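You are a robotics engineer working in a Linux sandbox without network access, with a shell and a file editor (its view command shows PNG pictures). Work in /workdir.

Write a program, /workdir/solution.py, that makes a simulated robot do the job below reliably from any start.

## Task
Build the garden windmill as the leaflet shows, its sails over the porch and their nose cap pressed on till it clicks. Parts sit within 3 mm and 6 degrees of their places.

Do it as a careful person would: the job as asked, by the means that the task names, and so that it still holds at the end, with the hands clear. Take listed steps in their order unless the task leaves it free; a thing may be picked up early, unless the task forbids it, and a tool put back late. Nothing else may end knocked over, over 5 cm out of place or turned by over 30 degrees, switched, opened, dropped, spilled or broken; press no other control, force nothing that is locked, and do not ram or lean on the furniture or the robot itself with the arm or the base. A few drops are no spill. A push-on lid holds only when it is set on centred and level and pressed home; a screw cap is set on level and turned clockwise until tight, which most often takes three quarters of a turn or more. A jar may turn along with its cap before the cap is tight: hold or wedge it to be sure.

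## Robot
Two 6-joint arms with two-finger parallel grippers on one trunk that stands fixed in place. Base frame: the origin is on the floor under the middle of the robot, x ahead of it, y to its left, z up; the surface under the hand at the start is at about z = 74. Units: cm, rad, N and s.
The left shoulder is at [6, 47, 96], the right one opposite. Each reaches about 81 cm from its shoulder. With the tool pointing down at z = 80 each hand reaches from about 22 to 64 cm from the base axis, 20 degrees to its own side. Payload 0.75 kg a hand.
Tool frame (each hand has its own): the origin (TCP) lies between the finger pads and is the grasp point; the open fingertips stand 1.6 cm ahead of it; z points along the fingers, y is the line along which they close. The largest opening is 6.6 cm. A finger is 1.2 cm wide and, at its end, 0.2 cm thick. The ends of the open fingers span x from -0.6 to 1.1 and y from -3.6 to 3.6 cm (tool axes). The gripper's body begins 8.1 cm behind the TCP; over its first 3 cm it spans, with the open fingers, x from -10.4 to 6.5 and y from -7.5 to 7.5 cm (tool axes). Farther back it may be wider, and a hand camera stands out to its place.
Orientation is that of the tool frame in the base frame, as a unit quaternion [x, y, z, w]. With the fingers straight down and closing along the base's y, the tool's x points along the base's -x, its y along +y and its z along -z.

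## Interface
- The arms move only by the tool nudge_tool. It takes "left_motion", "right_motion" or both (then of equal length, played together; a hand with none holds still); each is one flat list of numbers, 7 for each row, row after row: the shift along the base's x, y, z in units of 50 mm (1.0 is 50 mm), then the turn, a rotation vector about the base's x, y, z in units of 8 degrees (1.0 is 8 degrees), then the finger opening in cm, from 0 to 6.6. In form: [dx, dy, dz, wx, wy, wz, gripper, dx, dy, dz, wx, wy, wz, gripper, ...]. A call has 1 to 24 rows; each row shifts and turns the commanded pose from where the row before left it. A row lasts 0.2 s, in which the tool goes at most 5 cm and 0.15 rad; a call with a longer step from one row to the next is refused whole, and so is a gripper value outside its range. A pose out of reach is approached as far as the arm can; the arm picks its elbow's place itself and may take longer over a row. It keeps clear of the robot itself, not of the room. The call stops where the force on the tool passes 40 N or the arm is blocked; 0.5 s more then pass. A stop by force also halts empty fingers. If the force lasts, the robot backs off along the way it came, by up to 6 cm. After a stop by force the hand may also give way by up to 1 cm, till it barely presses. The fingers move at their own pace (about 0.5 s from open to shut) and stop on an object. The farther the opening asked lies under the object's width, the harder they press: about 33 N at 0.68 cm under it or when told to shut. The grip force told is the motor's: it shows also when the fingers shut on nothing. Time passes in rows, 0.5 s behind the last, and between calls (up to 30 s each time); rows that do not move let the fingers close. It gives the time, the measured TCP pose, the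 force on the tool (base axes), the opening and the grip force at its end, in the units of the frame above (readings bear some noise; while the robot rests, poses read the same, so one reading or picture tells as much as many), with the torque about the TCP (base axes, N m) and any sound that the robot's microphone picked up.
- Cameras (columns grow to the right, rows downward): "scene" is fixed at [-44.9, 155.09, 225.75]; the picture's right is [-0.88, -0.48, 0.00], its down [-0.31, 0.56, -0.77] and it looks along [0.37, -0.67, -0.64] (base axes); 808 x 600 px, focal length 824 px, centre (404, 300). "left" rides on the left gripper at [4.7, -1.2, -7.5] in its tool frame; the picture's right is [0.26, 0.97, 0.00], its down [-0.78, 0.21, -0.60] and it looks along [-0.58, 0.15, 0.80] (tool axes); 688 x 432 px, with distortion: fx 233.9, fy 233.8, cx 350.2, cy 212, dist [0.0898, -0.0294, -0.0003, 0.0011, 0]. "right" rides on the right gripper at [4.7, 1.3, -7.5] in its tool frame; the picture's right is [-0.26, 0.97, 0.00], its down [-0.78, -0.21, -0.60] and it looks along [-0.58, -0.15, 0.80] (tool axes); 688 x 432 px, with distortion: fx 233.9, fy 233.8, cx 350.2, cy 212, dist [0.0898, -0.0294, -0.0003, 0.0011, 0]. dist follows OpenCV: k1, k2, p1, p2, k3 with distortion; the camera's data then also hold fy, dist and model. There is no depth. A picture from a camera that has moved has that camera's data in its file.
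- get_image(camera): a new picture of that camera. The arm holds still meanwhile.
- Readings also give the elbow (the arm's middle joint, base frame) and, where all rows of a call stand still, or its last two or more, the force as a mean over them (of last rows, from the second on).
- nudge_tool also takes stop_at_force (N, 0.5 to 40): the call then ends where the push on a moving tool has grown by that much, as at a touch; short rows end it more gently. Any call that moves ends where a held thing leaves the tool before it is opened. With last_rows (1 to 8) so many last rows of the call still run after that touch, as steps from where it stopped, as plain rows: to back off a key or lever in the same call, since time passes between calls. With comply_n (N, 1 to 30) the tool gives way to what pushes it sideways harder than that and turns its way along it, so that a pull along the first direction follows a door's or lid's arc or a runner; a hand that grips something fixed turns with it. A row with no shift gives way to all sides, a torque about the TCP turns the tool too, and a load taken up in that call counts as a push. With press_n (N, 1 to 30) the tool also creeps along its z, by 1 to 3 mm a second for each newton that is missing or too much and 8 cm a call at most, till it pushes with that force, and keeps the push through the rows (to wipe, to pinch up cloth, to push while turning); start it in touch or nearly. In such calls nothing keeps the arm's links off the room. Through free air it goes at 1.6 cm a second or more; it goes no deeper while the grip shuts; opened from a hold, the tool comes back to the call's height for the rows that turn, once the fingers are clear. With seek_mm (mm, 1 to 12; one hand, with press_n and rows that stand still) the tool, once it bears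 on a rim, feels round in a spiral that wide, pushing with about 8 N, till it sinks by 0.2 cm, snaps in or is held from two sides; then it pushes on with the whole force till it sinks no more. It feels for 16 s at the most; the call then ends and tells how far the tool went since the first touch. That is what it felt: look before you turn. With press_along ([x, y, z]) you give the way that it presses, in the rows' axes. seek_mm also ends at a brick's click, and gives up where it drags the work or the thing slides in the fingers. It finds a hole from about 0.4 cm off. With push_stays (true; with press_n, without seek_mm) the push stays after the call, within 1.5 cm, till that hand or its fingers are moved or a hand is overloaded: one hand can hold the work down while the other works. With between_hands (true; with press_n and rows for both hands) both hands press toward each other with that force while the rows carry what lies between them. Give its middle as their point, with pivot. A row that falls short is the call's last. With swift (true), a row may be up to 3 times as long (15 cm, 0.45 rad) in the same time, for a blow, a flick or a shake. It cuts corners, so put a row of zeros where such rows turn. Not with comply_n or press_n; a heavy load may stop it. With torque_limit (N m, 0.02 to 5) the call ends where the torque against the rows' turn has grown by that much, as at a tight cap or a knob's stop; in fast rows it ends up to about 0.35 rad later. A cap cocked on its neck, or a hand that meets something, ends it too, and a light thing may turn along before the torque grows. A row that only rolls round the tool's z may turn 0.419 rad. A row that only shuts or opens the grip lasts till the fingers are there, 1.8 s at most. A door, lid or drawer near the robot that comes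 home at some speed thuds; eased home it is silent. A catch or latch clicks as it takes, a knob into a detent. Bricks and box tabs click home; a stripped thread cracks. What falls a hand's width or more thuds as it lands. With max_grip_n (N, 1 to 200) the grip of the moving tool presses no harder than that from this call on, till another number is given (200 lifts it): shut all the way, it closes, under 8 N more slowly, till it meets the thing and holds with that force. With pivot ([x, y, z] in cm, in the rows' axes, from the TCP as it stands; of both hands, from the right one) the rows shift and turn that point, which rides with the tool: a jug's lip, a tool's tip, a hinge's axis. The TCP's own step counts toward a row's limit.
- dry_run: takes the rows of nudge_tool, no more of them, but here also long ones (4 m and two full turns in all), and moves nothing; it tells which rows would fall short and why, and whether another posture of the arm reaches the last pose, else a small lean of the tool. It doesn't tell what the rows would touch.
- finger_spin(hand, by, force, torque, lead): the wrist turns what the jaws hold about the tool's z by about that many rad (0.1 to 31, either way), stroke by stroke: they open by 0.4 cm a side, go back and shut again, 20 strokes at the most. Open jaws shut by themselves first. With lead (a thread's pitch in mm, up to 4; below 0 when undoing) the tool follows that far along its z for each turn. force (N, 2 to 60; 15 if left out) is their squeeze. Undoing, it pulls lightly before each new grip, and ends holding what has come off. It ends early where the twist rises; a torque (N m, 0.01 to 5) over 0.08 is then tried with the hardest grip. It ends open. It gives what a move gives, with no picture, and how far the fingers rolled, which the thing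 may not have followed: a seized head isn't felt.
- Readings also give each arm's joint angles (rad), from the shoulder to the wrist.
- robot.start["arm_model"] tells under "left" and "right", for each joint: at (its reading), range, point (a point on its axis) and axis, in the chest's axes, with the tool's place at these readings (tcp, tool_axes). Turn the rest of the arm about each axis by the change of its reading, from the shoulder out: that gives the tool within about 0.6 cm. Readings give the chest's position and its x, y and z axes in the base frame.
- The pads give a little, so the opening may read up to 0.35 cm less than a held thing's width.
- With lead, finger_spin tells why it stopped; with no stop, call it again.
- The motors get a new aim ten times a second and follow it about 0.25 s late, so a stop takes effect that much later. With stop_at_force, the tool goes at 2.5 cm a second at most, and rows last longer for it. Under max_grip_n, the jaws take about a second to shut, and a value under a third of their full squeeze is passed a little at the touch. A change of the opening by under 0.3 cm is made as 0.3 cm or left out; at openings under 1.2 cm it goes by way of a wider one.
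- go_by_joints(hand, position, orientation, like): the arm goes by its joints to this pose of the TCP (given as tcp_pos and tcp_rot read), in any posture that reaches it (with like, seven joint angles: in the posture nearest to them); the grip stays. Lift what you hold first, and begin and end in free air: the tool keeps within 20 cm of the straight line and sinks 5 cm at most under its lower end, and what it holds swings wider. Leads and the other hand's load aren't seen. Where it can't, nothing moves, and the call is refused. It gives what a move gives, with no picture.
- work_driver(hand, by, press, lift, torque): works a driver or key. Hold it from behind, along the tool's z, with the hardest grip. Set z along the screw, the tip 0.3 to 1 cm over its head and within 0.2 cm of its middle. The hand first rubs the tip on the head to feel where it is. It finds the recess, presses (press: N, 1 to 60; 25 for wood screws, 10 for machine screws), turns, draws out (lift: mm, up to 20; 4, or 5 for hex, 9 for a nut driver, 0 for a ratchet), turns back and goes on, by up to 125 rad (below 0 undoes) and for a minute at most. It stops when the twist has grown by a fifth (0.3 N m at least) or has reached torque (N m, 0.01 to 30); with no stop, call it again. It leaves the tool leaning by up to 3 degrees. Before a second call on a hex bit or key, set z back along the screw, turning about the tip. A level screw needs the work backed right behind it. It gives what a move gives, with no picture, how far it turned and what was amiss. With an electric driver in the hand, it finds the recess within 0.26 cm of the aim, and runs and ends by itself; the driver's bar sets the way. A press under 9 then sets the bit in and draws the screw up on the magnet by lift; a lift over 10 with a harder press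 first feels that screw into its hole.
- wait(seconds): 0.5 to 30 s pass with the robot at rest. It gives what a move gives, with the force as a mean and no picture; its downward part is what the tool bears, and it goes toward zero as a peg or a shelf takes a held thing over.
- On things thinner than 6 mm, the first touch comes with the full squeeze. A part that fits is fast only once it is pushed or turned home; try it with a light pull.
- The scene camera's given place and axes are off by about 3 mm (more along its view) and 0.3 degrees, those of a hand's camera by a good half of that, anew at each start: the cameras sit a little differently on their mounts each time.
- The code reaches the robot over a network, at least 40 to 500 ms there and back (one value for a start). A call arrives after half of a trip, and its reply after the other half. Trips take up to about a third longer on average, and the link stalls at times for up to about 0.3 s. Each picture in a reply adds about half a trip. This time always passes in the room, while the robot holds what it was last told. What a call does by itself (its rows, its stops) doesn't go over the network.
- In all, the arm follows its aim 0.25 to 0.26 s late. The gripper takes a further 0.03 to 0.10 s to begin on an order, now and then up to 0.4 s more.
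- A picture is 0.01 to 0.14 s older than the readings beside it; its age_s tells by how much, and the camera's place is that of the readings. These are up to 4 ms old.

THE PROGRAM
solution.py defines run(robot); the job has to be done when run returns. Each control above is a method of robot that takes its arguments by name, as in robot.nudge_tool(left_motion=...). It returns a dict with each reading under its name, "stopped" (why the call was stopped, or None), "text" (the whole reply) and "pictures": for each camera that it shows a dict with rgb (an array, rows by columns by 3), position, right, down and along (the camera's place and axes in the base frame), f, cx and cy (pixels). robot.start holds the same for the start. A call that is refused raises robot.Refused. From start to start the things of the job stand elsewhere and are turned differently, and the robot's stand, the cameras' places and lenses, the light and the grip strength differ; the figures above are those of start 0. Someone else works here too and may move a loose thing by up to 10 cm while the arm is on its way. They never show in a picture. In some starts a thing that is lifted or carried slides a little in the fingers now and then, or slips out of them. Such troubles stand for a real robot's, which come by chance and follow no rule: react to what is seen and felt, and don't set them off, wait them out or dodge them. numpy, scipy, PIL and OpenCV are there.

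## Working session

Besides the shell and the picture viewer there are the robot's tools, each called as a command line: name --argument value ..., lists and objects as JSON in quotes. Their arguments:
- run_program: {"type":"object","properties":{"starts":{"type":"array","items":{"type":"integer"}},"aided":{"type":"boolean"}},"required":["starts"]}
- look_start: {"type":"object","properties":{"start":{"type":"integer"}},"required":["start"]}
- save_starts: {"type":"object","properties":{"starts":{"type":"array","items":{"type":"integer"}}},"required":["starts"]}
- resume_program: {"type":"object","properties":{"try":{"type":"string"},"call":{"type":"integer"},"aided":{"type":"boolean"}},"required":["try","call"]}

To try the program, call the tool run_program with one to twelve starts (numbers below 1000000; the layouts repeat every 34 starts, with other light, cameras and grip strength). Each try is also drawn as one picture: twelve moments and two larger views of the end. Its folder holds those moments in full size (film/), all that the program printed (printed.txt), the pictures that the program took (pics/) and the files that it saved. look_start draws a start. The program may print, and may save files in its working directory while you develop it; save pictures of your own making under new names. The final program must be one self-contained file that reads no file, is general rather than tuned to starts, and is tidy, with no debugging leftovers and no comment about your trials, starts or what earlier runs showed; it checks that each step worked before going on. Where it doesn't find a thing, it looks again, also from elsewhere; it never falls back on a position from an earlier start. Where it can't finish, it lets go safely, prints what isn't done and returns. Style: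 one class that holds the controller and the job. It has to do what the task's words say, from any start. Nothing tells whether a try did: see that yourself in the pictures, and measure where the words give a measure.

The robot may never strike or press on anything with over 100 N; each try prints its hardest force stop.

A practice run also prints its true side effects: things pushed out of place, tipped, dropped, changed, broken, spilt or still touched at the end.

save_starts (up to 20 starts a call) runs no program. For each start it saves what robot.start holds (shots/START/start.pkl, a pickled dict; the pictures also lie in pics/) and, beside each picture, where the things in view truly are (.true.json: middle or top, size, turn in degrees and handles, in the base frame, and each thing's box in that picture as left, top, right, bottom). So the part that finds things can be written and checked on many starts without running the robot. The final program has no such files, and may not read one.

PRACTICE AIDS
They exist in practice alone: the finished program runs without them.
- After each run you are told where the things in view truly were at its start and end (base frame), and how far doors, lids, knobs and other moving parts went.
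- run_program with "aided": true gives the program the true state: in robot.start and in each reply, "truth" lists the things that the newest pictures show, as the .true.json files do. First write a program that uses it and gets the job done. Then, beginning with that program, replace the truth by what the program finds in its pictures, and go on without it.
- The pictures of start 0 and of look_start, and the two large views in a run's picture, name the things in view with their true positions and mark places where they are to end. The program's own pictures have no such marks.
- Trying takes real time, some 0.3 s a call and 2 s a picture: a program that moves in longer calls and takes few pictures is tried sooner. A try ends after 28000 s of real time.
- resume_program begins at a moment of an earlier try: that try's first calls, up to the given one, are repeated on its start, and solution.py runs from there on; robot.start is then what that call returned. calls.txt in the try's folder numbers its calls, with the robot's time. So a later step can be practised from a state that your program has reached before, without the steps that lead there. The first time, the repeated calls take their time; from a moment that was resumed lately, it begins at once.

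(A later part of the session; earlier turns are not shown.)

```bash
cd /workdir && wc -l src/* && ls dev
```

```text
   117 src/a_geom.py
   223 src/b_models.py
   140 src/c_arm.py
   381 src/d_vision.py
   440 src/e_belief.py
   107 src/f_motion.py
   276 src/g_plan.py
   472 src/h_job.py
  2156 total
at.sh
ba.py
base.py
debug.py
det.py
dims.py
ed.py
edges.py
fing.py
full.py
kerr.py
kreg.py
lg.sh
lib.py
map.py
mk.sh
mock.py
mockall.sh
mont.py
o1.py
offs.py
paint.py
plan0.py
plan1.py
plan2.py
plan3.py
q2.py
q3.py
q4.py
qual.py
refit.py
shapes.py
show.py
stiff.py
tr.sh
vcore.py
```

```bash
cd /workdir && cat src/g_plan*
```

```text
    # ------------------------------------------------------------ planning

    def obstacles(self, but=()):
        return [(part.model.bulk, self.pose_of(name)) for name, part in self.parts.items() if name not in but]

    def arm_balls(self, hand, postures, balls, told=False):
        """Centres, for each posture, and radii of the forearm's balls and of these, which ride with the tool.

        They are where they are believed to be, or where the robot's own readings tell.
        """
        arm = self.arms[hand]
        base, frames = (SHOULDERS[hand], joint_frames(postures)) if told else (arm.base, joint_frames(postures + arm.offsets))
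        centres = [apply(base @ frames[j], some[:, :3]) for j, some in ((3, FOREARM_BALLS), (5, balls))]
        return np.concatenate(centres, -2), np.r_[FOREARM_BALLS[:, 3], balls[:, 3]]

    def clearance(self, hand, postures, balls, obstacles, alone=False):
        """For each posture, how near the arm comes to the obstacles, the table, the robot's base or the other arm."""
        centres, radii = self.arm_balls(hand, postures, balls)
        gap = np.min([gaps(centres, radii, obstacles), (centres[..., Z] - radii).min(1) - TABLE,
                      gaps(*self.arm_balls(hand, postures, balls, True), [(PLATFORM, np.eye(4))])], axis=0)
        other = self.arms[OTHER[hand]]
        theirs = self.arm_balls(OTHER[hand], other.joints, np.vstack([HAND_BALLS, finger_balls(other.width)]))
        for centre, size in () if alone else zip(*theirs):
            near = length(centres[:, -1] - centre) < 35
            gap[near] = np.minimum(gap[near], (length(centres[near] - centre) - radii).min(1) - size - 0.5)
        return gap

    def body(self, hand):
        """The balls that stand for a hand and what it holds."""
        arm = self.arms[hand]
        if not arm.load:
            return hand_balls(max(arm.width, arm.opening))
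        return np.vstack([hand_balls(arm.width), load_balls(self.parts[arm.load].model, self.hold(hand))])

    def hold(self, hand):
        """The pose of the held part in the tool's axes."""
        return self.arms[hand].mount @ self.parts[self.arms[hand].load].pose

    def route(self, hand, goal):
        """Postures that lead to the goal well clear of everything; ways grow from both ends till two of them meet."""
        arm = self.arms[hand]
        balls, obstacles, ends = self.body(hand), self.obstacles([arm.load]), np.array([arm.joints, goal])
        places, least = place_of(self.tool(hand, ends)), self.clearance(hand, ends, balls, obstacles)

        def clear(start, end):
            track = np.linspace(start, end, int(strides(np.linspace(start, end, 9), 1, 0.07).sum()) + 2)
            away = np.maximum(length(place_of(self.tool(hand, track))[:, None] - places), length(track[:, None] - ends) / 0.1)
            needed = np.minimum(1.8, (least - 0.3 + away / (4 + attempt / 8)).min(1))
            return all((self.clearance(hand, track[some], balls, obstacles) > needed[some]).all()
                       for some in (np.s_[::-6], np.s_[:]))

        ways = [[end[None]] for end in ends]
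        for attempt in range(600):
            ours, theirs = ways[attempt % 2], ways[1 - attempt % 2]
            way, daring = ours[self.random.integers(len(ours)) * (attempt > 8)], min(attempt // 9, 3)
            if attempt:
                tool, (rise, back, fold) = self.tool(hand, way[-1]), self.random.random(3)
                shift = UP * (16 * rise ** 2 if daring else 2.5 * attempt + 1)
                shift += daring * (self.random.normal(size=3) * (2, 2, 1) - 4 * back * tool[:3, Z])
                stop = np.clip(self.joints_for(hand, shifted(tool, shift)), JOINT_LOW, JOINT_HIGH)
                way = np.vstack([way, stop + (PARKED - stop) * fold ** 4 * (daring > 0)])
                if not clear(*way[-2:]):
                    continue
                ours.append(way)
            for other in sorted(theirs, key=lambda other: length(other[-1] - way[-1]))[:5]:
                if clear(way[-1], other[-1]):
                    stops = np.vstack([way, other[::-1]])[::-1 if attempt % 2 else 1]
                    return resample(stops, np.arange(len(stops)), np.arange(8 * len(stops) - 7) / 8)
        raise RuntimeError("there is no clear way")

    def open_wide(self, hand, *postures):
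        """Opens empty jaws, for the camera's sake, as far as they stay clear here and in these postures."""
        if not self.arms[hand].grip:
            postures, obstacles = np.array([self.arms[hand].joints, *postures]), self.obstacles()
            self.set_jaws(hand, max(np.linspace(WIDEST, 1.6, 6), key=lambda opening: min(
                0.8, *self.clearance(hand, postures, hand_balls(opening), obstacles))))

    def travel(self, hand, goal, pace=3.5):
        self.open_wide(hand, goal)
        self.follow(hand, self.route(hand, goal), pace)
        self.open_wide(hand)

    def park(self, hand):
        if not self.arms[hand].parked:
            self.travel(hand, PARKED)
            self.arms[hand].parked = True

    def viewpoints(self, hand, point, distance):
        """Clear postures in which the hand's camera has this point just beyond the fingertips."""
        heading, pitch, roll = np.mgrid[0:360:20, -20:90:20, -150:151:75].reshape(3, -1) * DEG
        tools = spin(Z, heading) @ spin(Y, np.pi - pitch) @ spin(Z, roll)
        target = self.arms[hand].mount @ spin(X, 20 * DEG) @ move(z=distance)
        postures = self.joints_for(hand, shifted(tools, point - place_of(tools @ target)))
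        postures = postures[joint_room(postures) > 0.1]
        return postures[self.clearance(hand, postures, hand_balls(WIDEST), self.obstacles()) > 2.5]

    def vantage(self, hand, point, names, but=(), sweep=np.zeros(3)):
        """The clear posture from which the hand's camera tells best where these parts are around a point, if any.

        It leaves the other hand and its load room to move by `sweep`.
        """
        postures = np.vstack([self.viewpoints(hand, point, distance) for distance in (14, 19, 26)])
        cameras, other = self.camera(hand, postures), self.arms[OTHER[hand]]
        sights = place_of(cameras) - point
        centres, radii = self.arm_balls(OTHER[hand], other.joints, HAND_BALLS)
        lines = point + np.linspace(0, 1, 12)[:, None, None, None] * sights[:, None]
        usable = (length(lines - centres) > radii + 1).all((0, 2)) & (unit(sights)[:, Z] > 0.25)
        for eye in but:
            usable &= unit(sights) @ unit(eye - point) < 0.85
        for share in (0.5, 1) if other.load and len(postures) else ():
            nearer = self.joints_for(hand, shifted(self.tool(hand, postures), -share * sweep))
            usable &= self.clearance(hand, nearer, hand_balls(WIDEST), [(MODELS[other.load].bulk, self.pose_of(other.load))]) > 2
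        best = Bag(doubt=np.inf, posture=None)
        for k in self.random.permutation(np.flatnonzero(usable))[:40]:
            view, doubt = changed(self.arms[hand].view, pose=cameras[k], jaws=self.jaws(cameras[k])), 0
            for name in names:
                pose = self.pose_of(name)
                motion = visible_edges(view, self.scene_of(view, name)).motion @ adjoint(inv(pose) @ move(*point))
                doubt += np.trace(inv(0.1 * motion.T @ motion + np.diag(np.repeat([0.3, 0.05], 3) ** -2))[:3, :3])
            doubt *= 1 + 0.2 * np.abs(postures[k] - self.arms[hand].joints).max()
            if doubt < best.doubt:
                best = Bag(doubt=doubt, posture=postures[k])
        return best.posture

    def strain(self, hand, tools, out, spare):
        """The cost of holding these tool poses and of leaving them by `out`.

        It is infinite beyond the joints' range, and where the arm hasn't so much reach to spare.
        """
        stations = np.array([tools, shifted(tools, out), drawn_back(tools, out, STAND_OFF)])
        room = joint_room(self.joints_for(hand, stations)).min(0)
        left = REACH - length(place_of(stations @ inv(LINKS[5]) - self.arms[hand].base)).max(0)
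        return np.where((room > 0.02) & (left > spare), 1.5 * (np.exp(-np.abs(room) / 0.15) + np.exp(-np.abs(left))), np.inf)

    def station(self, name, poses, out=LIFT * UP, costs=0, obstacles=None, spare=0):
        """Poses at which a part may be taken or left, with the cost of each hand's grips at each."""
        thing = MODELS[name]
        tools = poses[:, None] @ np.array([grip.pose for grip in thing.grips])
        table = np.array([self.strain(hand, tools, out, spare) for hand in HANDS]) + np.reshape(costs, (-1, 1))
        table += [grip.cost / 2 for grip in thing.grips]
        return Bag(thing=thing, poses=poses, out=out, spare=spare, tools=tools, table=table, tested=np.zeros(table.shape, bool),
                   obstacles=self.obstacles(self.pile(name)) if obstacles is None else obstacles)

    def source(self, name, skew=0):
        """The station where a part lies, to be gripped askew by this angle; after failures, chance has a say in the grip."""
        station = self.station(name, self.pose_of(name) @ MODELS[name].likes @ spin(Z, skew))
        station.table += self.random.random((2, 1, len(station.thing.grips))) * 0.5 * self.failures.count(name)
        return station

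    def goal(self, name, seats, costs=0):
        station = self.station(name, np.array([self.seat_pose(seat) for seat in seats]),
                               self.entry(seats[0])[:3, :3] @ seats[0].start, costs)
        station.seats = seats
        return station

    def has_room(self, station, side, number, grip):
        """Whether the hand can come to a grip at a station, shut and leave it; if not, that grip is struck."""
        tool, hand, thing = station.tools[number, grip], HANDS[side], station.thing
        if not station.tested[side, number, grip]:
            same = np.abs(station.tools - tool).max((2, 3)) < 0.01
            station.tested[side, same] = True
            postures = self.joints_for(hand, drawn_back(tool, station.out, np.array([0, 0.4, 1])[:, None] * STAND_OFF))
            tests = ((postures, thing.grips[grip].opening, [(thing.bulk, station.poses[number])]),
                     (postures[:1], thing.grips[grip].width + 0.4, []))
            if any(self.clearance(hand, some, hand_balls(opening, station.spare), station.obstacles + own, True).min() < 0.1
                   for some, opening, own in tests):
                station.table[side, same] = np.inf
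        return np.isfinite(station.table[side, number, grip])

    def choose(self, *stations):
        """The first leg of the cheapest way to carry a part from station to station, or None."""
        while True:
            legs, rest = [], 0
            for here, there in list(zip(stations, stations[1:]))[::-1]:
                arriving = there.table + np.reshape(rest, (-1, 1))
                leaving = here.table + arriving.min(1, keepdims=True)
                legs, rest = [(here, there, leaving, arriving)] + legs, leaving.min((0, 2))
            if np.isinf(rest.min()):
                return None
            number, stops = rest.argmin(), []
            for here, there, leaving, arriving in legs:
                side, grip = divmod(leaving[:, number].argmin(), leaving.shape[2])
                stops.append((here, side, number, grip))
                number = arriving[side, :, grip].argmin()
                stops.append((there, side, number, grip))
            if all(self.has_room(*stop) for stop in stops):
                (here, side, start, grip), (_, _, end, _) = stops[:2]
                return Bag(cost=rest.min(), hand=HANDS[side], grip=here.thing.grips[grip], start=start, end=end)

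    def free_spots(self, name, keep_off=()):
        """The station of the places where a part may wait: its holder, or clear spots of the table."""
        holders = [HOLDERS[name]] if name in HOLDERS else []
        holders += [SEATS[other] for other in RAILINGS if name in RAILINGS and not self.mounted(other)]
        holders = [changed(seat, pose=seat.pose @ like) for seat in holders for like in MODELS[name].likes]
        if name in RAILINGS or name == "shaft":
            return self.goal(name, holders)
        rest = TOPPLED[name][0] if holders else np.eye(4)
        poses = standing(self.random.uniform((22, -55, -np.pi), (64, 55, np.pi), (2500, 3)))
        balls = load_balls(MODELS[name], rest)
        balls = balls[np.unique((balls[:, :2] / 1.5).round(), axis=0, return_index=True)[1]]
        centres = apply(poses, balls[:, :3] * (1, 1, 0))
        gap = gaps(centres, balls[:, 3], self.obstacles([name]) + [(YARD, pose) for pose in (self.pose_of("foot"), *keep_off)], 5)
        clear = np.flatnonzero((gap > 1.8) & self.on_table(centres, 8 if holders else 3).all(1))[:300]
        if not holders and not len(clear):
            raise RuntimeError(f"there is no room for the {name}")
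        costs = 2 * np.exp(-gap[clear] / 2) + 0.01 * length(place_of(poses[clear] - self.pose_of(name)))
        return self.goal(name, holders + [spot_at(pose @ rest) for pose in poses[clear]], np.r_[[-3.0] * len(holders), costs])

    def backing(self, roof, obstacles, spare=0):
        """For each hand, the grip with which the other one can hold the cap against it, or None."""
        plans = []
        for side in range(2):
            station = self.station("cap", roof[None], obstacles=obstacles, spare=spare)
            station.table[side] = np.inf
            plans.append(self.choose(station, station))
        return plans

    def toil(self, foot, sources, spare, limit=np.inf, moved=()):
        """How awkward the building is with the foot within `spare` of this pose; the count ends past the limit."""
        poses, total = dict(foot=foot), 0
        for name in STEPS:
            poses[name] = poses[SEATS[name].on] @ SEATS[name].pose
        fixtures = self.obstacles(poses)
        for name, source in sources.items():
            seat, mill = SEATS[name], [(MODELS[other].bulk, poses[other]) for other in list(poses)[:STEPS.index(name) + 1]]
            goal = self.station(name, poses[name][None], (poses[name] @ seat.lead)[:3, :3] @ seat.start, 0, fixtures + mill, spare)
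            for side, plan in enumerate(self.backing(poses["roof"], fixtures + mill, spare) if name == "nose" else ()):
                goal.table[side] += plan.cost if plan else np.inf
            nearer = spare * unit(place_of(source.poses[0] - foot))
            source = changed(source, table=source.table.copy(), tested=source.tested & False,
                             obstacles=fixtures + [(bulk, shifted(pose, nearer)) for bulk, pose in mill])
            direct = self.choose(goal if name in moved else source, goal)
            plan = direct or name not in ("shaft", "finial") and self.choose(goal, goal)
            total += plan.cost if plan else np.inf
            if plan and not direct:
                walled_in = np.isfinite(sources[name].table).any() and not self.choose(source, source)
                total += DETOUR * (8 if walled_in else 1)
            if total >= limit:
                break
        return total

    def site(self):
        """The best place to build: the stances that lead the foot there, and the parts that lie in its way."""
        here = stance_of(self.pose_of("foot"))
        sources = {name: self.source(name) for name in sorted(STEPS, key=lambda name: len(MODELS[name].grips))}
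        names = FIXTURES + [name for name in STEPS if not self.parts[name].seat]
        outlines = [apply(self.pose_of(name), MODELS[name].bulk.points) * (1, 1, 0) for name in names]
        outlines = [some[np.unique(some.round(), axis=0, return_index=True)[1]] for some in outlines]
        first, points = np.cumsum([0] + [len(some) for some in outlines[:-1]]), np.vstack(outlines)

        def room(stances):
            x, y, _ = np.abs(apply(inv(standing(stances)), points)).T
            return np.minimum.reduceat(np.maximum(x, y).min(1), first) - 7.5

        needed = np.minimum(room(here[None]) - 0.2, [4 if name == "finial" else 1.5 for name in names])
        best = Bag(cost=self.toil(standing(here), sources, 1.2), legs=[], way=[], blockers=[])
        moves = stance_change(here, np.mgrid[30:50:3, -28:18:3, -np.pi:np.pi:20 * DEG].reshape(3, -1).T)
        efforts = 4 + 0.1 * length(moves * (1, 1, 5))
        for effort, change in sorted(zip(efforts, moves.tolist())):
            there, options = here + change, []
            if effort + 4 > best.cost or not self.on_table(there[None], 9):
                continue
            crowding = np.minimum.reduceat(length(points[:, :2] - there[:2]), first) < 12
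            for legs in ([there], [np.r_[there[:2], here[2]], there], [np.r_[here[:2], there[2]], there]):
                way = resample([here, *legs], np.linspace(0, 1, len(legs) + 1), np.linspace(0, 1, 25))
                blockers = [name for name, hit, near in zip(names, room(way) < needed, crowding)
                            if hit or near and name in STEPS[2:]]
                if not set(blockers) & set(FIXTURES):
                    options.append(Bag(cost=effort + 0.3 * len(legs) + DETOUR * len(blockers), legs=legs,
                                       way=standing(way), blockers=blockers))
            option = min(options, key=lambda option: option.cost, default=best)
            if option.cost + 4 < best.cost:
                option.cost += self.toil(standing(there), sources, 2.5, best.cost - option.cost, option.blockers)
                best = min(best, option, key=lambda option: option.cost)
        return best
```

```bash
cd /workdir && cat src/h_job.py
```

```text
    # ------------------------------------------------------------ finding parts

    def survey(self):
        """Pictures of the whole table from both hands; after the first time, from other places."""
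        views = []
        for x, y, heading, pitch in OUTLOOKS + self.random.uniform((-5, 0, -25, -8), (0, 4, 25, 0)) * bool(self.parts or self.failures):
            for hand, side in zip(HANDS, (1, -1)):
                tools = upright(x, side * y, np.array([106, 115]), side * heading * DEG) @ spin(Y, np.pi - pitch * DEG)
                postures = solve_joints(inv(SHOULDERS[hand]) @ tools)
                usable = (joint_room(postures) > 0) & (self.clearance(hand, postures, hand_balls(WIDEST), self.obstacles()) > 2)
                if usable.any():
                    self.travel(hand, postures[usable.argmax()])
                    views.append(self.snap(hand))
        return views

    def take_stock(self):
        views = self.survey()
        self.anchor_cameras(views)
        for name in SEARCH_ORDER:
            found = self.discover(views, name, self.on_table)
            if name != "leaflet" and (not found or found.merit < SURE):
                self.unsure.append(name)
        self.learn_from(views, [name for name in self.parts if name != "leaflet"])
        for name in self.parts.keys() & LOOKALIKES:
            self.face_right_way(views, name)

    def nearer_hand(self, point):
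        """The hand nearer to a point, after the other one has made room."""
        hand = HANDS[int(point[Y] < 0)]
        self.park(OTHER[hand])
        return hand

    def look_around(self, point, axis=UP, distance=28):
        """Pictures of a place, taken as nearly as may be along an axis, each with the camera turned another way."""
        hand = self.nearer_hand(point)
        postures = self.viewpoints(hand, point, distance)
        cameras = self.camera(hand, postures)
        sights = unit(place_of(cameras) - point)
        merits = np.abs(sights @ axis) * (sights[:, Z] > 0.4)
        for _ in range(min(3, len(postures))):
            best = merits.argmax()
            self.travel(hand, postures[best])
            yield self.snap(hand)
            merits = np.minimum(merits, 0.6 * length(cameras[:, :3, X] - cameras[best, :3, X]))

    def make_out_front(self, name):
        """Looks at the ends of a nearly symmetric part till it is clear which way it faces."""
        pose, views = self.pose_of(name), []
        for view in self.look_around(apply(pose, [MODELS[name].middle])[0], pose[:3, Y], 15 + MODELS[name].radius):
            views.append(view)
            self.observe(view, name, upset=self.upset_of(name)[name])
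            self.face_right_way(views, name)
            if not self.reversible[name]:
                return
        self.reversible[name] = False

    def review(self, name):
        """Looks at a part from several sides; gives whether it is still there."""
        point, eyes, score = apply(self.pose_of(name), [MODELS[name].middle])[0], [], 0
        hand = self.nearer_hand(point)
        while len(eyes) < 3 and abs(score) < 2 and (posture := self.vantage(hand, point, [name], eyes)) is not None:
            self.travel(hand, posture)
            view = self.look(hand, **self.upset_of(name))
            eyes.append(place_of(view.pose))
            score += 1 if name in view.found else -1
        self.trace("review", name, score)
        self.reviewed = name if score > 0 else None
        return score > 0

    def find(self, name):
        """Looks for a part where it should be, then round that place, then all over the table."""
        if name in self.parts:
            if self.review(name):
                return
            base = self.chain(name)[-1]
            name = base if base != name and not self.review(base) else name
            last = np.r_[place_of(self.pose_of(name))[:2], TABLE]
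            self.unsure += [other for other in self.pile(name)[1:] if not self.parts[other].seat]
            if self.discover(list(self.look_around(last)), name, lambda points: self.on_table(points) & (length(points - last) < 25)):
                return
        if not self.discover(self.survey(), name, self.on_table):
            raise RuntimeError(f"the {name} is nowhere to be seen")

    # ------------------------------------------------------------ handling parts

    def holds(self, hand):
        return self.arms[hand].load and self.arms[hand].width > 0.2

    def check_load(self, hand):
        """Sees how the part lies in the fingers now, also through the other hand's camera if that stands by.

        Gives the parts that were seen well. A hand's own camera sees a flat part edge on, which tells little.
        """
        arm, seen = self.arms[hand], set()
        if not self.holds(hand):
            raise RuntimeError(f"the {arm.load} has left the hand")
        self.loosen(arm.load, (0.01, 0.003, 0.01, 0.003 / arm.grip.width, 0.005, 0.001), inv(self.hold(hand)) @ PAD)
        for eye in (OTHER[hand], hand):
            if eye == hand and arm.grip.width < 0.6:
                seen |= set(self.look(eye).found) - {arm.load}
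            elif not self.arms[eye].parked:
                seen |= set(self.look(eye, **{arm.load: (SLIP, inv(self.hold(hand)) @ PAD)}).found)
        return seen

    def reach_for(self, name, hand, grip):
        """Brings the open jaws round a part, looking at it on the way."""
        arm, upsets = self.arms[hand], self.upset_of(name)
        self.travel(hand, self.posture(hand, drawn_back(self.pose_of(name) @ grip.pose, UP, STAND_OFF)))
        for base, (spread, axes) in upsets.items():
            self.loosen(base, np.multiply(spread, 0.1), axes)
        if name not in self.look(hand, **upsets).found and name != self.reviewed:
            raise RuntimeError(f"the {name} is not where it was")
        arm.grip, self.reviewed = grip, None
        self.set_jaws(hand, grip.opening)
        self.glide(hand, drawn_back(self.pose_of(name) @ grip.pose, UP, 1.0))
        self.edge_to(hand, self.posture(hand, self.pose_of(name) @ grip.pose))
        self.look(hand)
        self.trace("at grip", untwist(inv(self.pose_of(name) @ grip.pose @ PAD) @ self.tool(hand) @ PAD))
        if length(place_of((self.pose_of(name) @ grip.pose - self.tool(hand)) @ PAD)) > 0.5:
            raise RuntimeError(f"the jaws did not get round the {name}")

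    def shut(self, name, hand):
        """Shuts the jaws and checks by their opening that they have met the part."""
        arm = self.arms[hand]
        self.set_jaws(hand, 0)
        if not -0.35 < arm.width - arm.grip.width < 0.2 + 3 * abs(arm.grip.skew):
            raise RuntimeError(f"the jaws missed the {name}")

    def take(self, name, hand, grip):
        """Grips a part, which the jaws centre and square up between them."""
        arm, part = self.arms[hand], self.parts[name]
        self.reach_for(name, hand, grip)
        arm.origin = spot_at(part.pose)
        if part.seat:
            arm.origin = changed(part.seat, pose=inv(self.pose_of(part.on)) @ part.pose)
        self.shut(name, hand)
        base = part.on
        self.pass_to(name, hand)
        if base in FIXTURES + SAILS:
            self.loosen(base, (0.1, 0.1, 0.005, 0.001, 0.001, 0.015))
        if grip.skew:
            part.pose = part.pose @ spin(Z, grip.skew - np.copysign(cocking(grip, arm.width), grip.skew))
            self.loosen(name, JOLT)
            return self.check_load(hand)
        pad = grip.pose @ PAD
        self.loosen(name, (0.03, 0.2, 0.03, 0.05, 0.01, 0.05), pad)
        motion = np.zeros((6, len(self.doubt)))
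        motion[:, self.slots[name]] = adjoint(inv(pad))
        motion[:, self.slots[hand, "mount"]] = adjoint(inv(part.pose @ pad))
        self.pin(motion, untwist(inv(PAD) @ self.hold(hand) @ pad), (9, 0.04, 9, 0.005 + 0.03 / grip.width, 9, 0.008))

    def over_seat(self, hand, seat, offset):
        """The tool's pose that holds its part so far off a seat, in the axes of its entry."""
        return shifted(self.seat_pose(seat), self.entry(seat)[:3, :3] @ offset) @ inv(self.hold(hand))

    def watch(self, hand, seat):
        """Brings the other hand's camera to where it sees the held part meet its seat."""
        name = self.arms[hand].load
        posture = self.vantage(OTHER[hand], place_of(self.entry(seat)), [name, seat.on or name],
                               sweep=place_of(self.seat_pose(seat) - self.pose_of(name)))
        if posture is not None:
            self.travel(OTHER[hand], posture)
            seen = self.check_load(hand)
            if seat.on and not seen & set(self.pile(self.chain(seat.on)[-1])):
                self.unsure.append(seat.on)
                raise RuntimeError(f"the {seat.on} is not where it was")

    def hover(self, hand, seat, spot, trim):
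        """Holds the part still at a spot off the seat, and learns by how much the aim has to be trimmed for that."""
        name = self.arms[hand].load
        for _ in range(4):
            if spot[Z] > seat.rim:
                self.poise(hand, self.over_seat(hand, seat, spot + trim), 0.5 * self.entry(seat)[:3, Z])
            else:
                self.edge_to(hand, self.posture(hand, self.over_seat(hand, seat, spot + trim)))
            trim -= 0.5 * np.clip(self.off_seat(name, seat)[:3] - spot, -0.3, 0.3) * (spot[Z] > seat.rim)
            self.check_load(hand)
            off = self.off_seat(name, seat)
            self.trace("hover", spot, off, trim)
            if (np.abs(off - np.r_[spot, 0, 0, 0]) < np.add(seat.play, (0.03, 0.03, 0.13, 0.02, 0.02, 0.01))).all():
                return

    def lower(self, hand, seat, spot, trim):
        """Feels toward the seat in short steps, which press only lightly, till the part stops or its base gives way."""
        name, start, stalls = self.arms[hand].load, self.entry(seat), 0
        off = self.off_seat(name, seat)
        while stalls < 2 and off[Z] > (0.14 if seat.yields else 0.04):
            aside = spot[:2] + np.clip(off[:2] - spot[:2], -0.25, 0.25) * (off[Z] < min(seat.rim, 1.2) - 0.25)
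            depth = max(off[Z] - (0.25 if seat.yields else 0.35), 0 if seat.yields else -0.1) - 0.15 * stalls
            self.edge_to(hand, self.posture(hand, self.over_seat(hand, seat, np.r_[aside, depth] + trim)))
            if seat.yields and self.off_seat(name, seat)[Z] < seat.rim - 0.15:
                for base in self.chain(seat.on):
                    self.loosen(base, (0.015, 0.015, 0.04, 0.01, 0.01, 0.005))
                self.check_load(hand)
            before, off = off, self.off_seat(name, seat)
            stalls = stalls + 1 if before[Z] - off[Z] < 0.1 else 0
            self.trace("lower", off, place_of(inv(start) @ self.entry(seat)))
            if place_of(inv(start) @ self.entry(seat))[Z] < -0.25:
                break
        if not seat.yields:
            self.check_load(hand)
        return self.off_seat(name, seat)

    def hold_serves(self, hand, seat):
        """Whether the hand can take its part into a seat as it lies in the fingers now."""
        arm = self.arms[hand]
        posture = self.joints_for(hand, self.over_seat(hand, seat, np.zeros(3))[None])
        return joint_room(posture) > -0.08 and self.clearance(hand, posture, hand_balls(arm.width), self.obstacles([arm.load]), True) > -0.3

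    def insert(self, hand, seat):
        """Offers the held part to its seat, each time where the opening most likely is, till it is in."""
        name, trim = self.arms[hand].load, np.zeros(3)
        height = min(self.off_seat(name, seat)[Z] + 0.3, seat.rim + 0.25)
        guesses = self.random.normal(size=(500, 2)) * self.random.choice([0.05, 0.1, 0.16], (500, 1))
        guesses[0] = 0
        weights = np.ones(len(guesses))
        for attempt in range(14):
            if seat.on and attempt in (2, 8):
                self.watch(hand, seat)
            if self.arms[hand].origin and not self.hold_serves(hand, seat):
                raise RuntimeError(f"the {name} has slid too far in the fingers")
            spot = np.r_[guesses[(fits_in(guesses[:, None] - guesses, 0.03) @ weights).argmax() * (attempt > 2)], height]
            self.hover(hand, seat, spot, trim)
            off = self.lower(hand, seat, spot, trim)
            if off[Z] < (0.45 if name == "nose" or not seat.on else 0.25):
                return
            weights *= 1 - 0.8 * fits_in(guesses - off[:2], 0.02)
            height = min(off[Z] + 0.4, seat.rim + 0.25)
            self.settle()
            self.edge_to(hand, self.posture(hand, self.over_seat(hand, seat, np.r_[off[:2], height] + trim)), True)
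        self.unsure.append(seat.on or name)
        raise RuntimeError(f"the {name} does not go in")

    def press_home(self, hand):
        """Presses the nose on till it clicks, while the other hand holds the cap against it."""
        other, along = OTHER[hand], -self.entry(SEATS["nose"])[:3, Z]
        plan = self.backing(self.pose_of("roof"), self.obstacles())[HANDS.index(hand)]
        if not plan:
            raise RuntimeError("no hand can hold the cap")
        self.reach_for("roof", other, plan.grip)
        self.shut("roof", other)
        homes, trims = {side: self.tool(side) for side in HANDS}, dict.fromkeys(HANDS, 0)
        force, rise = 0.0, 2.0
        for turn in range(60):
            gone = {side: place_of(self.tool(side) - homes[side]) for side in HANDS}
            sunk = (gone[hand] - gone[other]) @ along
            self.trace("press", force, sunk, gone[hand] @ self.pose_of("roof")[:3, :3], gone[other] @ self.pose_of("roof")[:3, :3])
            if rise < 0 and force == 0:
                break
            steady = max(length(gone[other]), length(gone[hand] - sunk * along)) < 0.3
            force, aims = max(0.0, force + rise * (steady or rise < 0)), {}
            for side, sign in ((hand, 1), (other, -1)):
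                self.arms[side].push[:3] = sign * force * along
                due = self.posture(side, shifted(homes[side], along * sunk * (sign > 0)))
                miss = due - self.arms[side].joints
                trims[side] += 0.5 * (miss - np.clip(miss, -0.002, 0.002))
                aims[side] = [self.aims(side, due, 0) + trims[side]]
            reply = self.drive(**aims)
            if self.snapped or turn > 35 or max(length(reply[f"{side}_wrist_force"]) for side in HANDS) > 34:
                rise = -6.0
        self.let_go(other, UP)

    def let_go(self, hand, out):
        arm = self.arms[hand]
        if arm.load:
            self.pass_to(arm.load, None)
        arm.push[:] = 0
        self.set_aim(hand, self.aims(hand, arm.joints, 0))
        self.set_jaws(hand, arm.grip.opening)
        self.glide(hand, drawn_back(self.tool(hand), out, STAND_OFF))
        arm.grip = None
        self.open_wide(hand)

    def confirm(self, hand, name, seat):
        """Sees whether a part that has been let go sits in its seat."""
        self.settle()
        self.enter(name, self.seat_pose(seat), np.add(seat.play, (0.07, 0.07, 0.12, 0.02, 0.02, 0.02)), seat.on, seat.lead)
        found = name in self.look(hand, **{name: (JOLT, seat.lead)}).found
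        if not self.arms[OTHER[hand]].parked:
            found |= name in self.look(OTHER[hand]).found
        self.trace("left", name, found, self.off_seat(name, seat))
        if not (found and self.sits(name, seat) or self.review(name) and self.sits(name, seat)):
            raise RuntimeError(f"the {name} does not sit right")
        self.parts[name].seat = seat if seat.on else None

    def sits(self, name, seat):
        off = self.off_seat(name, seat)
        if seat is SEATS["nose"]:
            return self.snapped
        return not seat.on or length(off[:3]) < 0.25 and length(off[3:5 if name == "finial" else 6]) < 5 * DEG

    def deliver(self, hand, seat):
        """Takes the held part into a seat and leaves it there."""
        name = self.arms[hand].load
        if not self.entered(name, seat):
            out = self.entry(SEATS[name])[:3, Z] if self.entered(name, SEATS[name]) else UP
            self.glide(hand, shifted(self.tool(hand), LIFT * out), 0.7)
            self.park(OTHER[hand])
            self.check_load(hand)
            self.trace("held", self.arms[hand].width, untwist(inv(PAD) @ self.hold(hand) @ self.arms[hand].grip.pose @ PAD))
            self.travel(hand, self.posture(hand, self.over_seat(hand, seat, seat.start)), 2.5)
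            if not {name, seat.on or name} <= self.check_load(hand) or seat.on == "shaft":
                self.watch(hand, seat)
            self.glide(hand, self.over_seat(hand, seat, np.r_[0.25 * seat.start[:2], seat.rim + 1]))
        self.insert(hand, seat)
        if seat is SEATS["nose"] and not self.snapped:
            self.press_home(hand)
        self.let_go(hand, self.entry(seat)[:3, Z])
        self.confirm(hand, name, seat)

    def carry(self, name, stations):
        """Takes a part on the first leg of a way through these stations; gives whether there is such a way."""
        for skew in np.array([0] if stations[0].seats[0].on else [0, 12, -12, 22, -22, 32, -32]) * DEG:
            plan = self.choose(self.source(name, skew), *stations)
            if plan:
                grip, seat = plan.grip, stations[0].seats[plan.end]
                self.trace("plan", name, "to", seat.on, "skew", skew, plan.hand, plan.cost, grip.width, grip.pose[Z, X])
                if skew:
                    grip = Bag(pose=spin(Z, skew) @ grip.pose, width=grip.width, skew=skew, opening=WIDEST)
                self.park(OTHER[plan.hand])
                if not self.entered(name, seat):
                    self.relabel(name, MODELS[name].likes[plan.start])
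                self.unsure.append(name)
                self.take(name, plan.hand, grip)
                self.deliver(plan.hand, seat)
                self.unsure.remove(name)
                return True
        return False

    def set_aside(self, name, keep_off=()):
        """Takes a part, and first what lies on it, to a place where it is out of the way."""
        for top in self.pile(name)[::-1]:
            if not self.carry(top, [self.free_spots(top, keep_off)]):
                raise RuntimeError(f"no hand can take the {top} away")

    def advance(self, name):
        """Takes a part to its seat or, where no grip allows that, to a place from which one does."""
        for top in self.pile(name)[1:]:
            self.set_aside(top)
        goal = self.goal(name, [SEATS[name]])
        for side, plan in enumerate(self.backing(self.pose_of("roof"), self.obstacles()) if name == "nose" else ()):
            goal.table[side] += plan.cost if plan else np.inf
        if not any(self.carry(name, [self.free_spots(name) for _ in range(relays)] + [goal]) for relays in range(3)):
            raise RuntimeError(f"no hand can take the {name} to its place")

    def slide_foot(self, there):
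        """Drags the foot by its peg toward a stance, as far as one grip allows. It is too heavy to lift."""
        here = stance_of(self.pose_of("foot"))
        change = stance_change(here, there)
        change /= max(1, np.ceil(abs(change[2]) / 0.7))
        change[2] += np.clip(0.3 * change[2], -0.15, 0.15)
        station = self.station("foot", standing(here + np.linspace(0, change, int(length(change * SCRAPE) / 1.2) + 2)))
        while True:
            counts = np.isfinite(station.table).cumprod(1).sum(1)
            costs = np.where(np.isfinite(station.table), station.table, 0).max(1) - counts
            side, number = divmod(costs.argmin(), costs.shape[1])
            if counts[side, number] < 2:
                raise RuntimeError("no hand can slide the foot")
            if all(self.has_room(station, side, k, number) for k in range(counts[side, number])):
                break
        hand, grip = HANDS[side], station.thing.grips[number]
        self.park(OTHER[hand])
        self.unsure.append("foot")
        self.reach_for("foot", hand, grip)
        self.shut("foot", hand)
        self.arms[hand].push[[0, 1, 5]] = DRAG * unit(change * SCRAPE) * SCRAPE
        self.follow(hand, self.posture(hand, station.tools[1:counts[side, number], number]), 1.2)
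        stance = stance_of(self.tool(hand) @ inv(grip.pose))
        stance[2] -= np.copysign(cocking(grip, self.arms[hand].width), change[2])
        self.trace("slide", here, change, stance_change(here, stance), self.arms[hand].width, untwist(inv(standing(stance)) @ self.tool(hand) @ inv(grip.pose))[2:])
        self.enter("foot", standing(stance), NUDGE)
        self.let_go(hand, UP)
        if "foot" not in self.look(hand, **self.upset_of("foot")).found:
            raise RuntimeError("the foot is not where it was left")
        self.trace("slid", stance_change(here, stance_of(self.pose_of("foot"))))
        self.unsure.remove("foot")

    def place_foot(self):
        """Slides the foot to where the hands can reach all seats, after clearing its way."""
        for slack in (1.2, 1.2, 0.6, 0.3):
            site = self.site()
            self.trace("site", stance_of(self.pose_of("foot")), site.legs, site.blockers, site.cost)
            if not site.legs:
                break
            for name in sorted(site.blockers, key=lambda name: len(self.pile(name))):
                self.set_aside(name, site.way[::3])
            for leg in np.repeat(site.legs, 8, axis=0):
                if length(stance_change(stance_of(self.pose_of("foot")), leg) * SCRAPE) > slack:
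                    self.slide_foot(leg)
        self.sited = True

    # ------------------------------------------------------------ the whole job

    def free_hands(self):
        """Puts back what the hands hold and takes them away from whatever they touch."""
        for hand, arm in sorted(self.arms.items(), key=lambda item: bool(item[1].load)):
            if self.holds(hand) and arm.origin and not (arm.load == "nose" and self.entered("nose", SEATS["nose"])):
                origin, arm.origin = arm.origin, None
                self.deliver(hand, origin)
            elif arm.grip:
                self.let_go(hand, -self.tool(hand)[:3, Z])

    def inspect(self):
        """Looks the mill over from both sides, and takes a closer look at each loose fitting that isn't seen."""
        point, seen = place_of(self.pose_of("deck")), set()
        for hand in HANDS:
            self.park(OTHER[hand])
            posture = self.vantage(hand, point, [name for name in FITTINGS if name not in seen])
            if posture is not None:
                self.travel(hand, posture)
                seen.update(self.look(hand).found)
        self.trace("unseen", set(STEPS) - seen)
        for name in FITTINGS:
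            if name not in seen:
                self.find(name)

    def steps_left(self):
        """What is still to be mounted, in the leaflet's order; of the railings, the farthest from the rack come first."""
        left = [name for name in STEPS if not self.mounted(name)]
        if left and left[0] in RAILINGS:
            rack = place_of(self.pose_of("rack"))
            left.sort(key=lambda name: -length(place_of(self.seat_pose(SEATS[name])) - rack) if name in RAILINGS else 0)
        return left

    def build(self):
        """Works through the steps; after trouble it frees the hands, finds the parts again and goes on."""
        step, inspected = "survey", False
        while self.failures.count(step) < PATIENCE:
            try:
                self.free_hands()
                if self.table is None:
                    self.take_stock()
                elif self.unsure:
                    self.find(self.unsure[0])
                    self.unsure.pop(0)
                elif any(self.reversible.values()):
                    self.make_out_front(max(self.reversible, key=self.reversible.get))
                elif not self.sited:
                    step = "foot"
                    self.place_foot()
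                elif self.snapped and not self.mounted("nose"):
                    self.seat("nose", SEATS["nose"])
                elif self.steps_left():
                    step, inspected = self.steps_left()[0], False
                    self.advance(step)
                elif not inspected:
                    self.inspect()
                    inspected = True
                else:
                    break
            except (RuntimeError, self.robot.Refused) as trouble:
                print(f"Trouble with the {step}: {trouble}.")
                self.failures.append(step)
        self.leave()

    def leave(self):
        """Lets go, takes the hands clear and tells how far the job has got."""
        for _ in range(3):
            try:
                self.free_hands()
                for hand in HANDS:
                    self.park(hand)
                break
            except (RuntimeError, self.robot.Refused) as trouble:
                print(f"Trouble in taking the hands clear: {trouble}.")
        left = self.steps_left()
        print(f"Not done: {', '.join(left)}." if left else "The windmill is built and its nose cap has clicked.")


def run(robot):
    Windmill(robot).build()
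```

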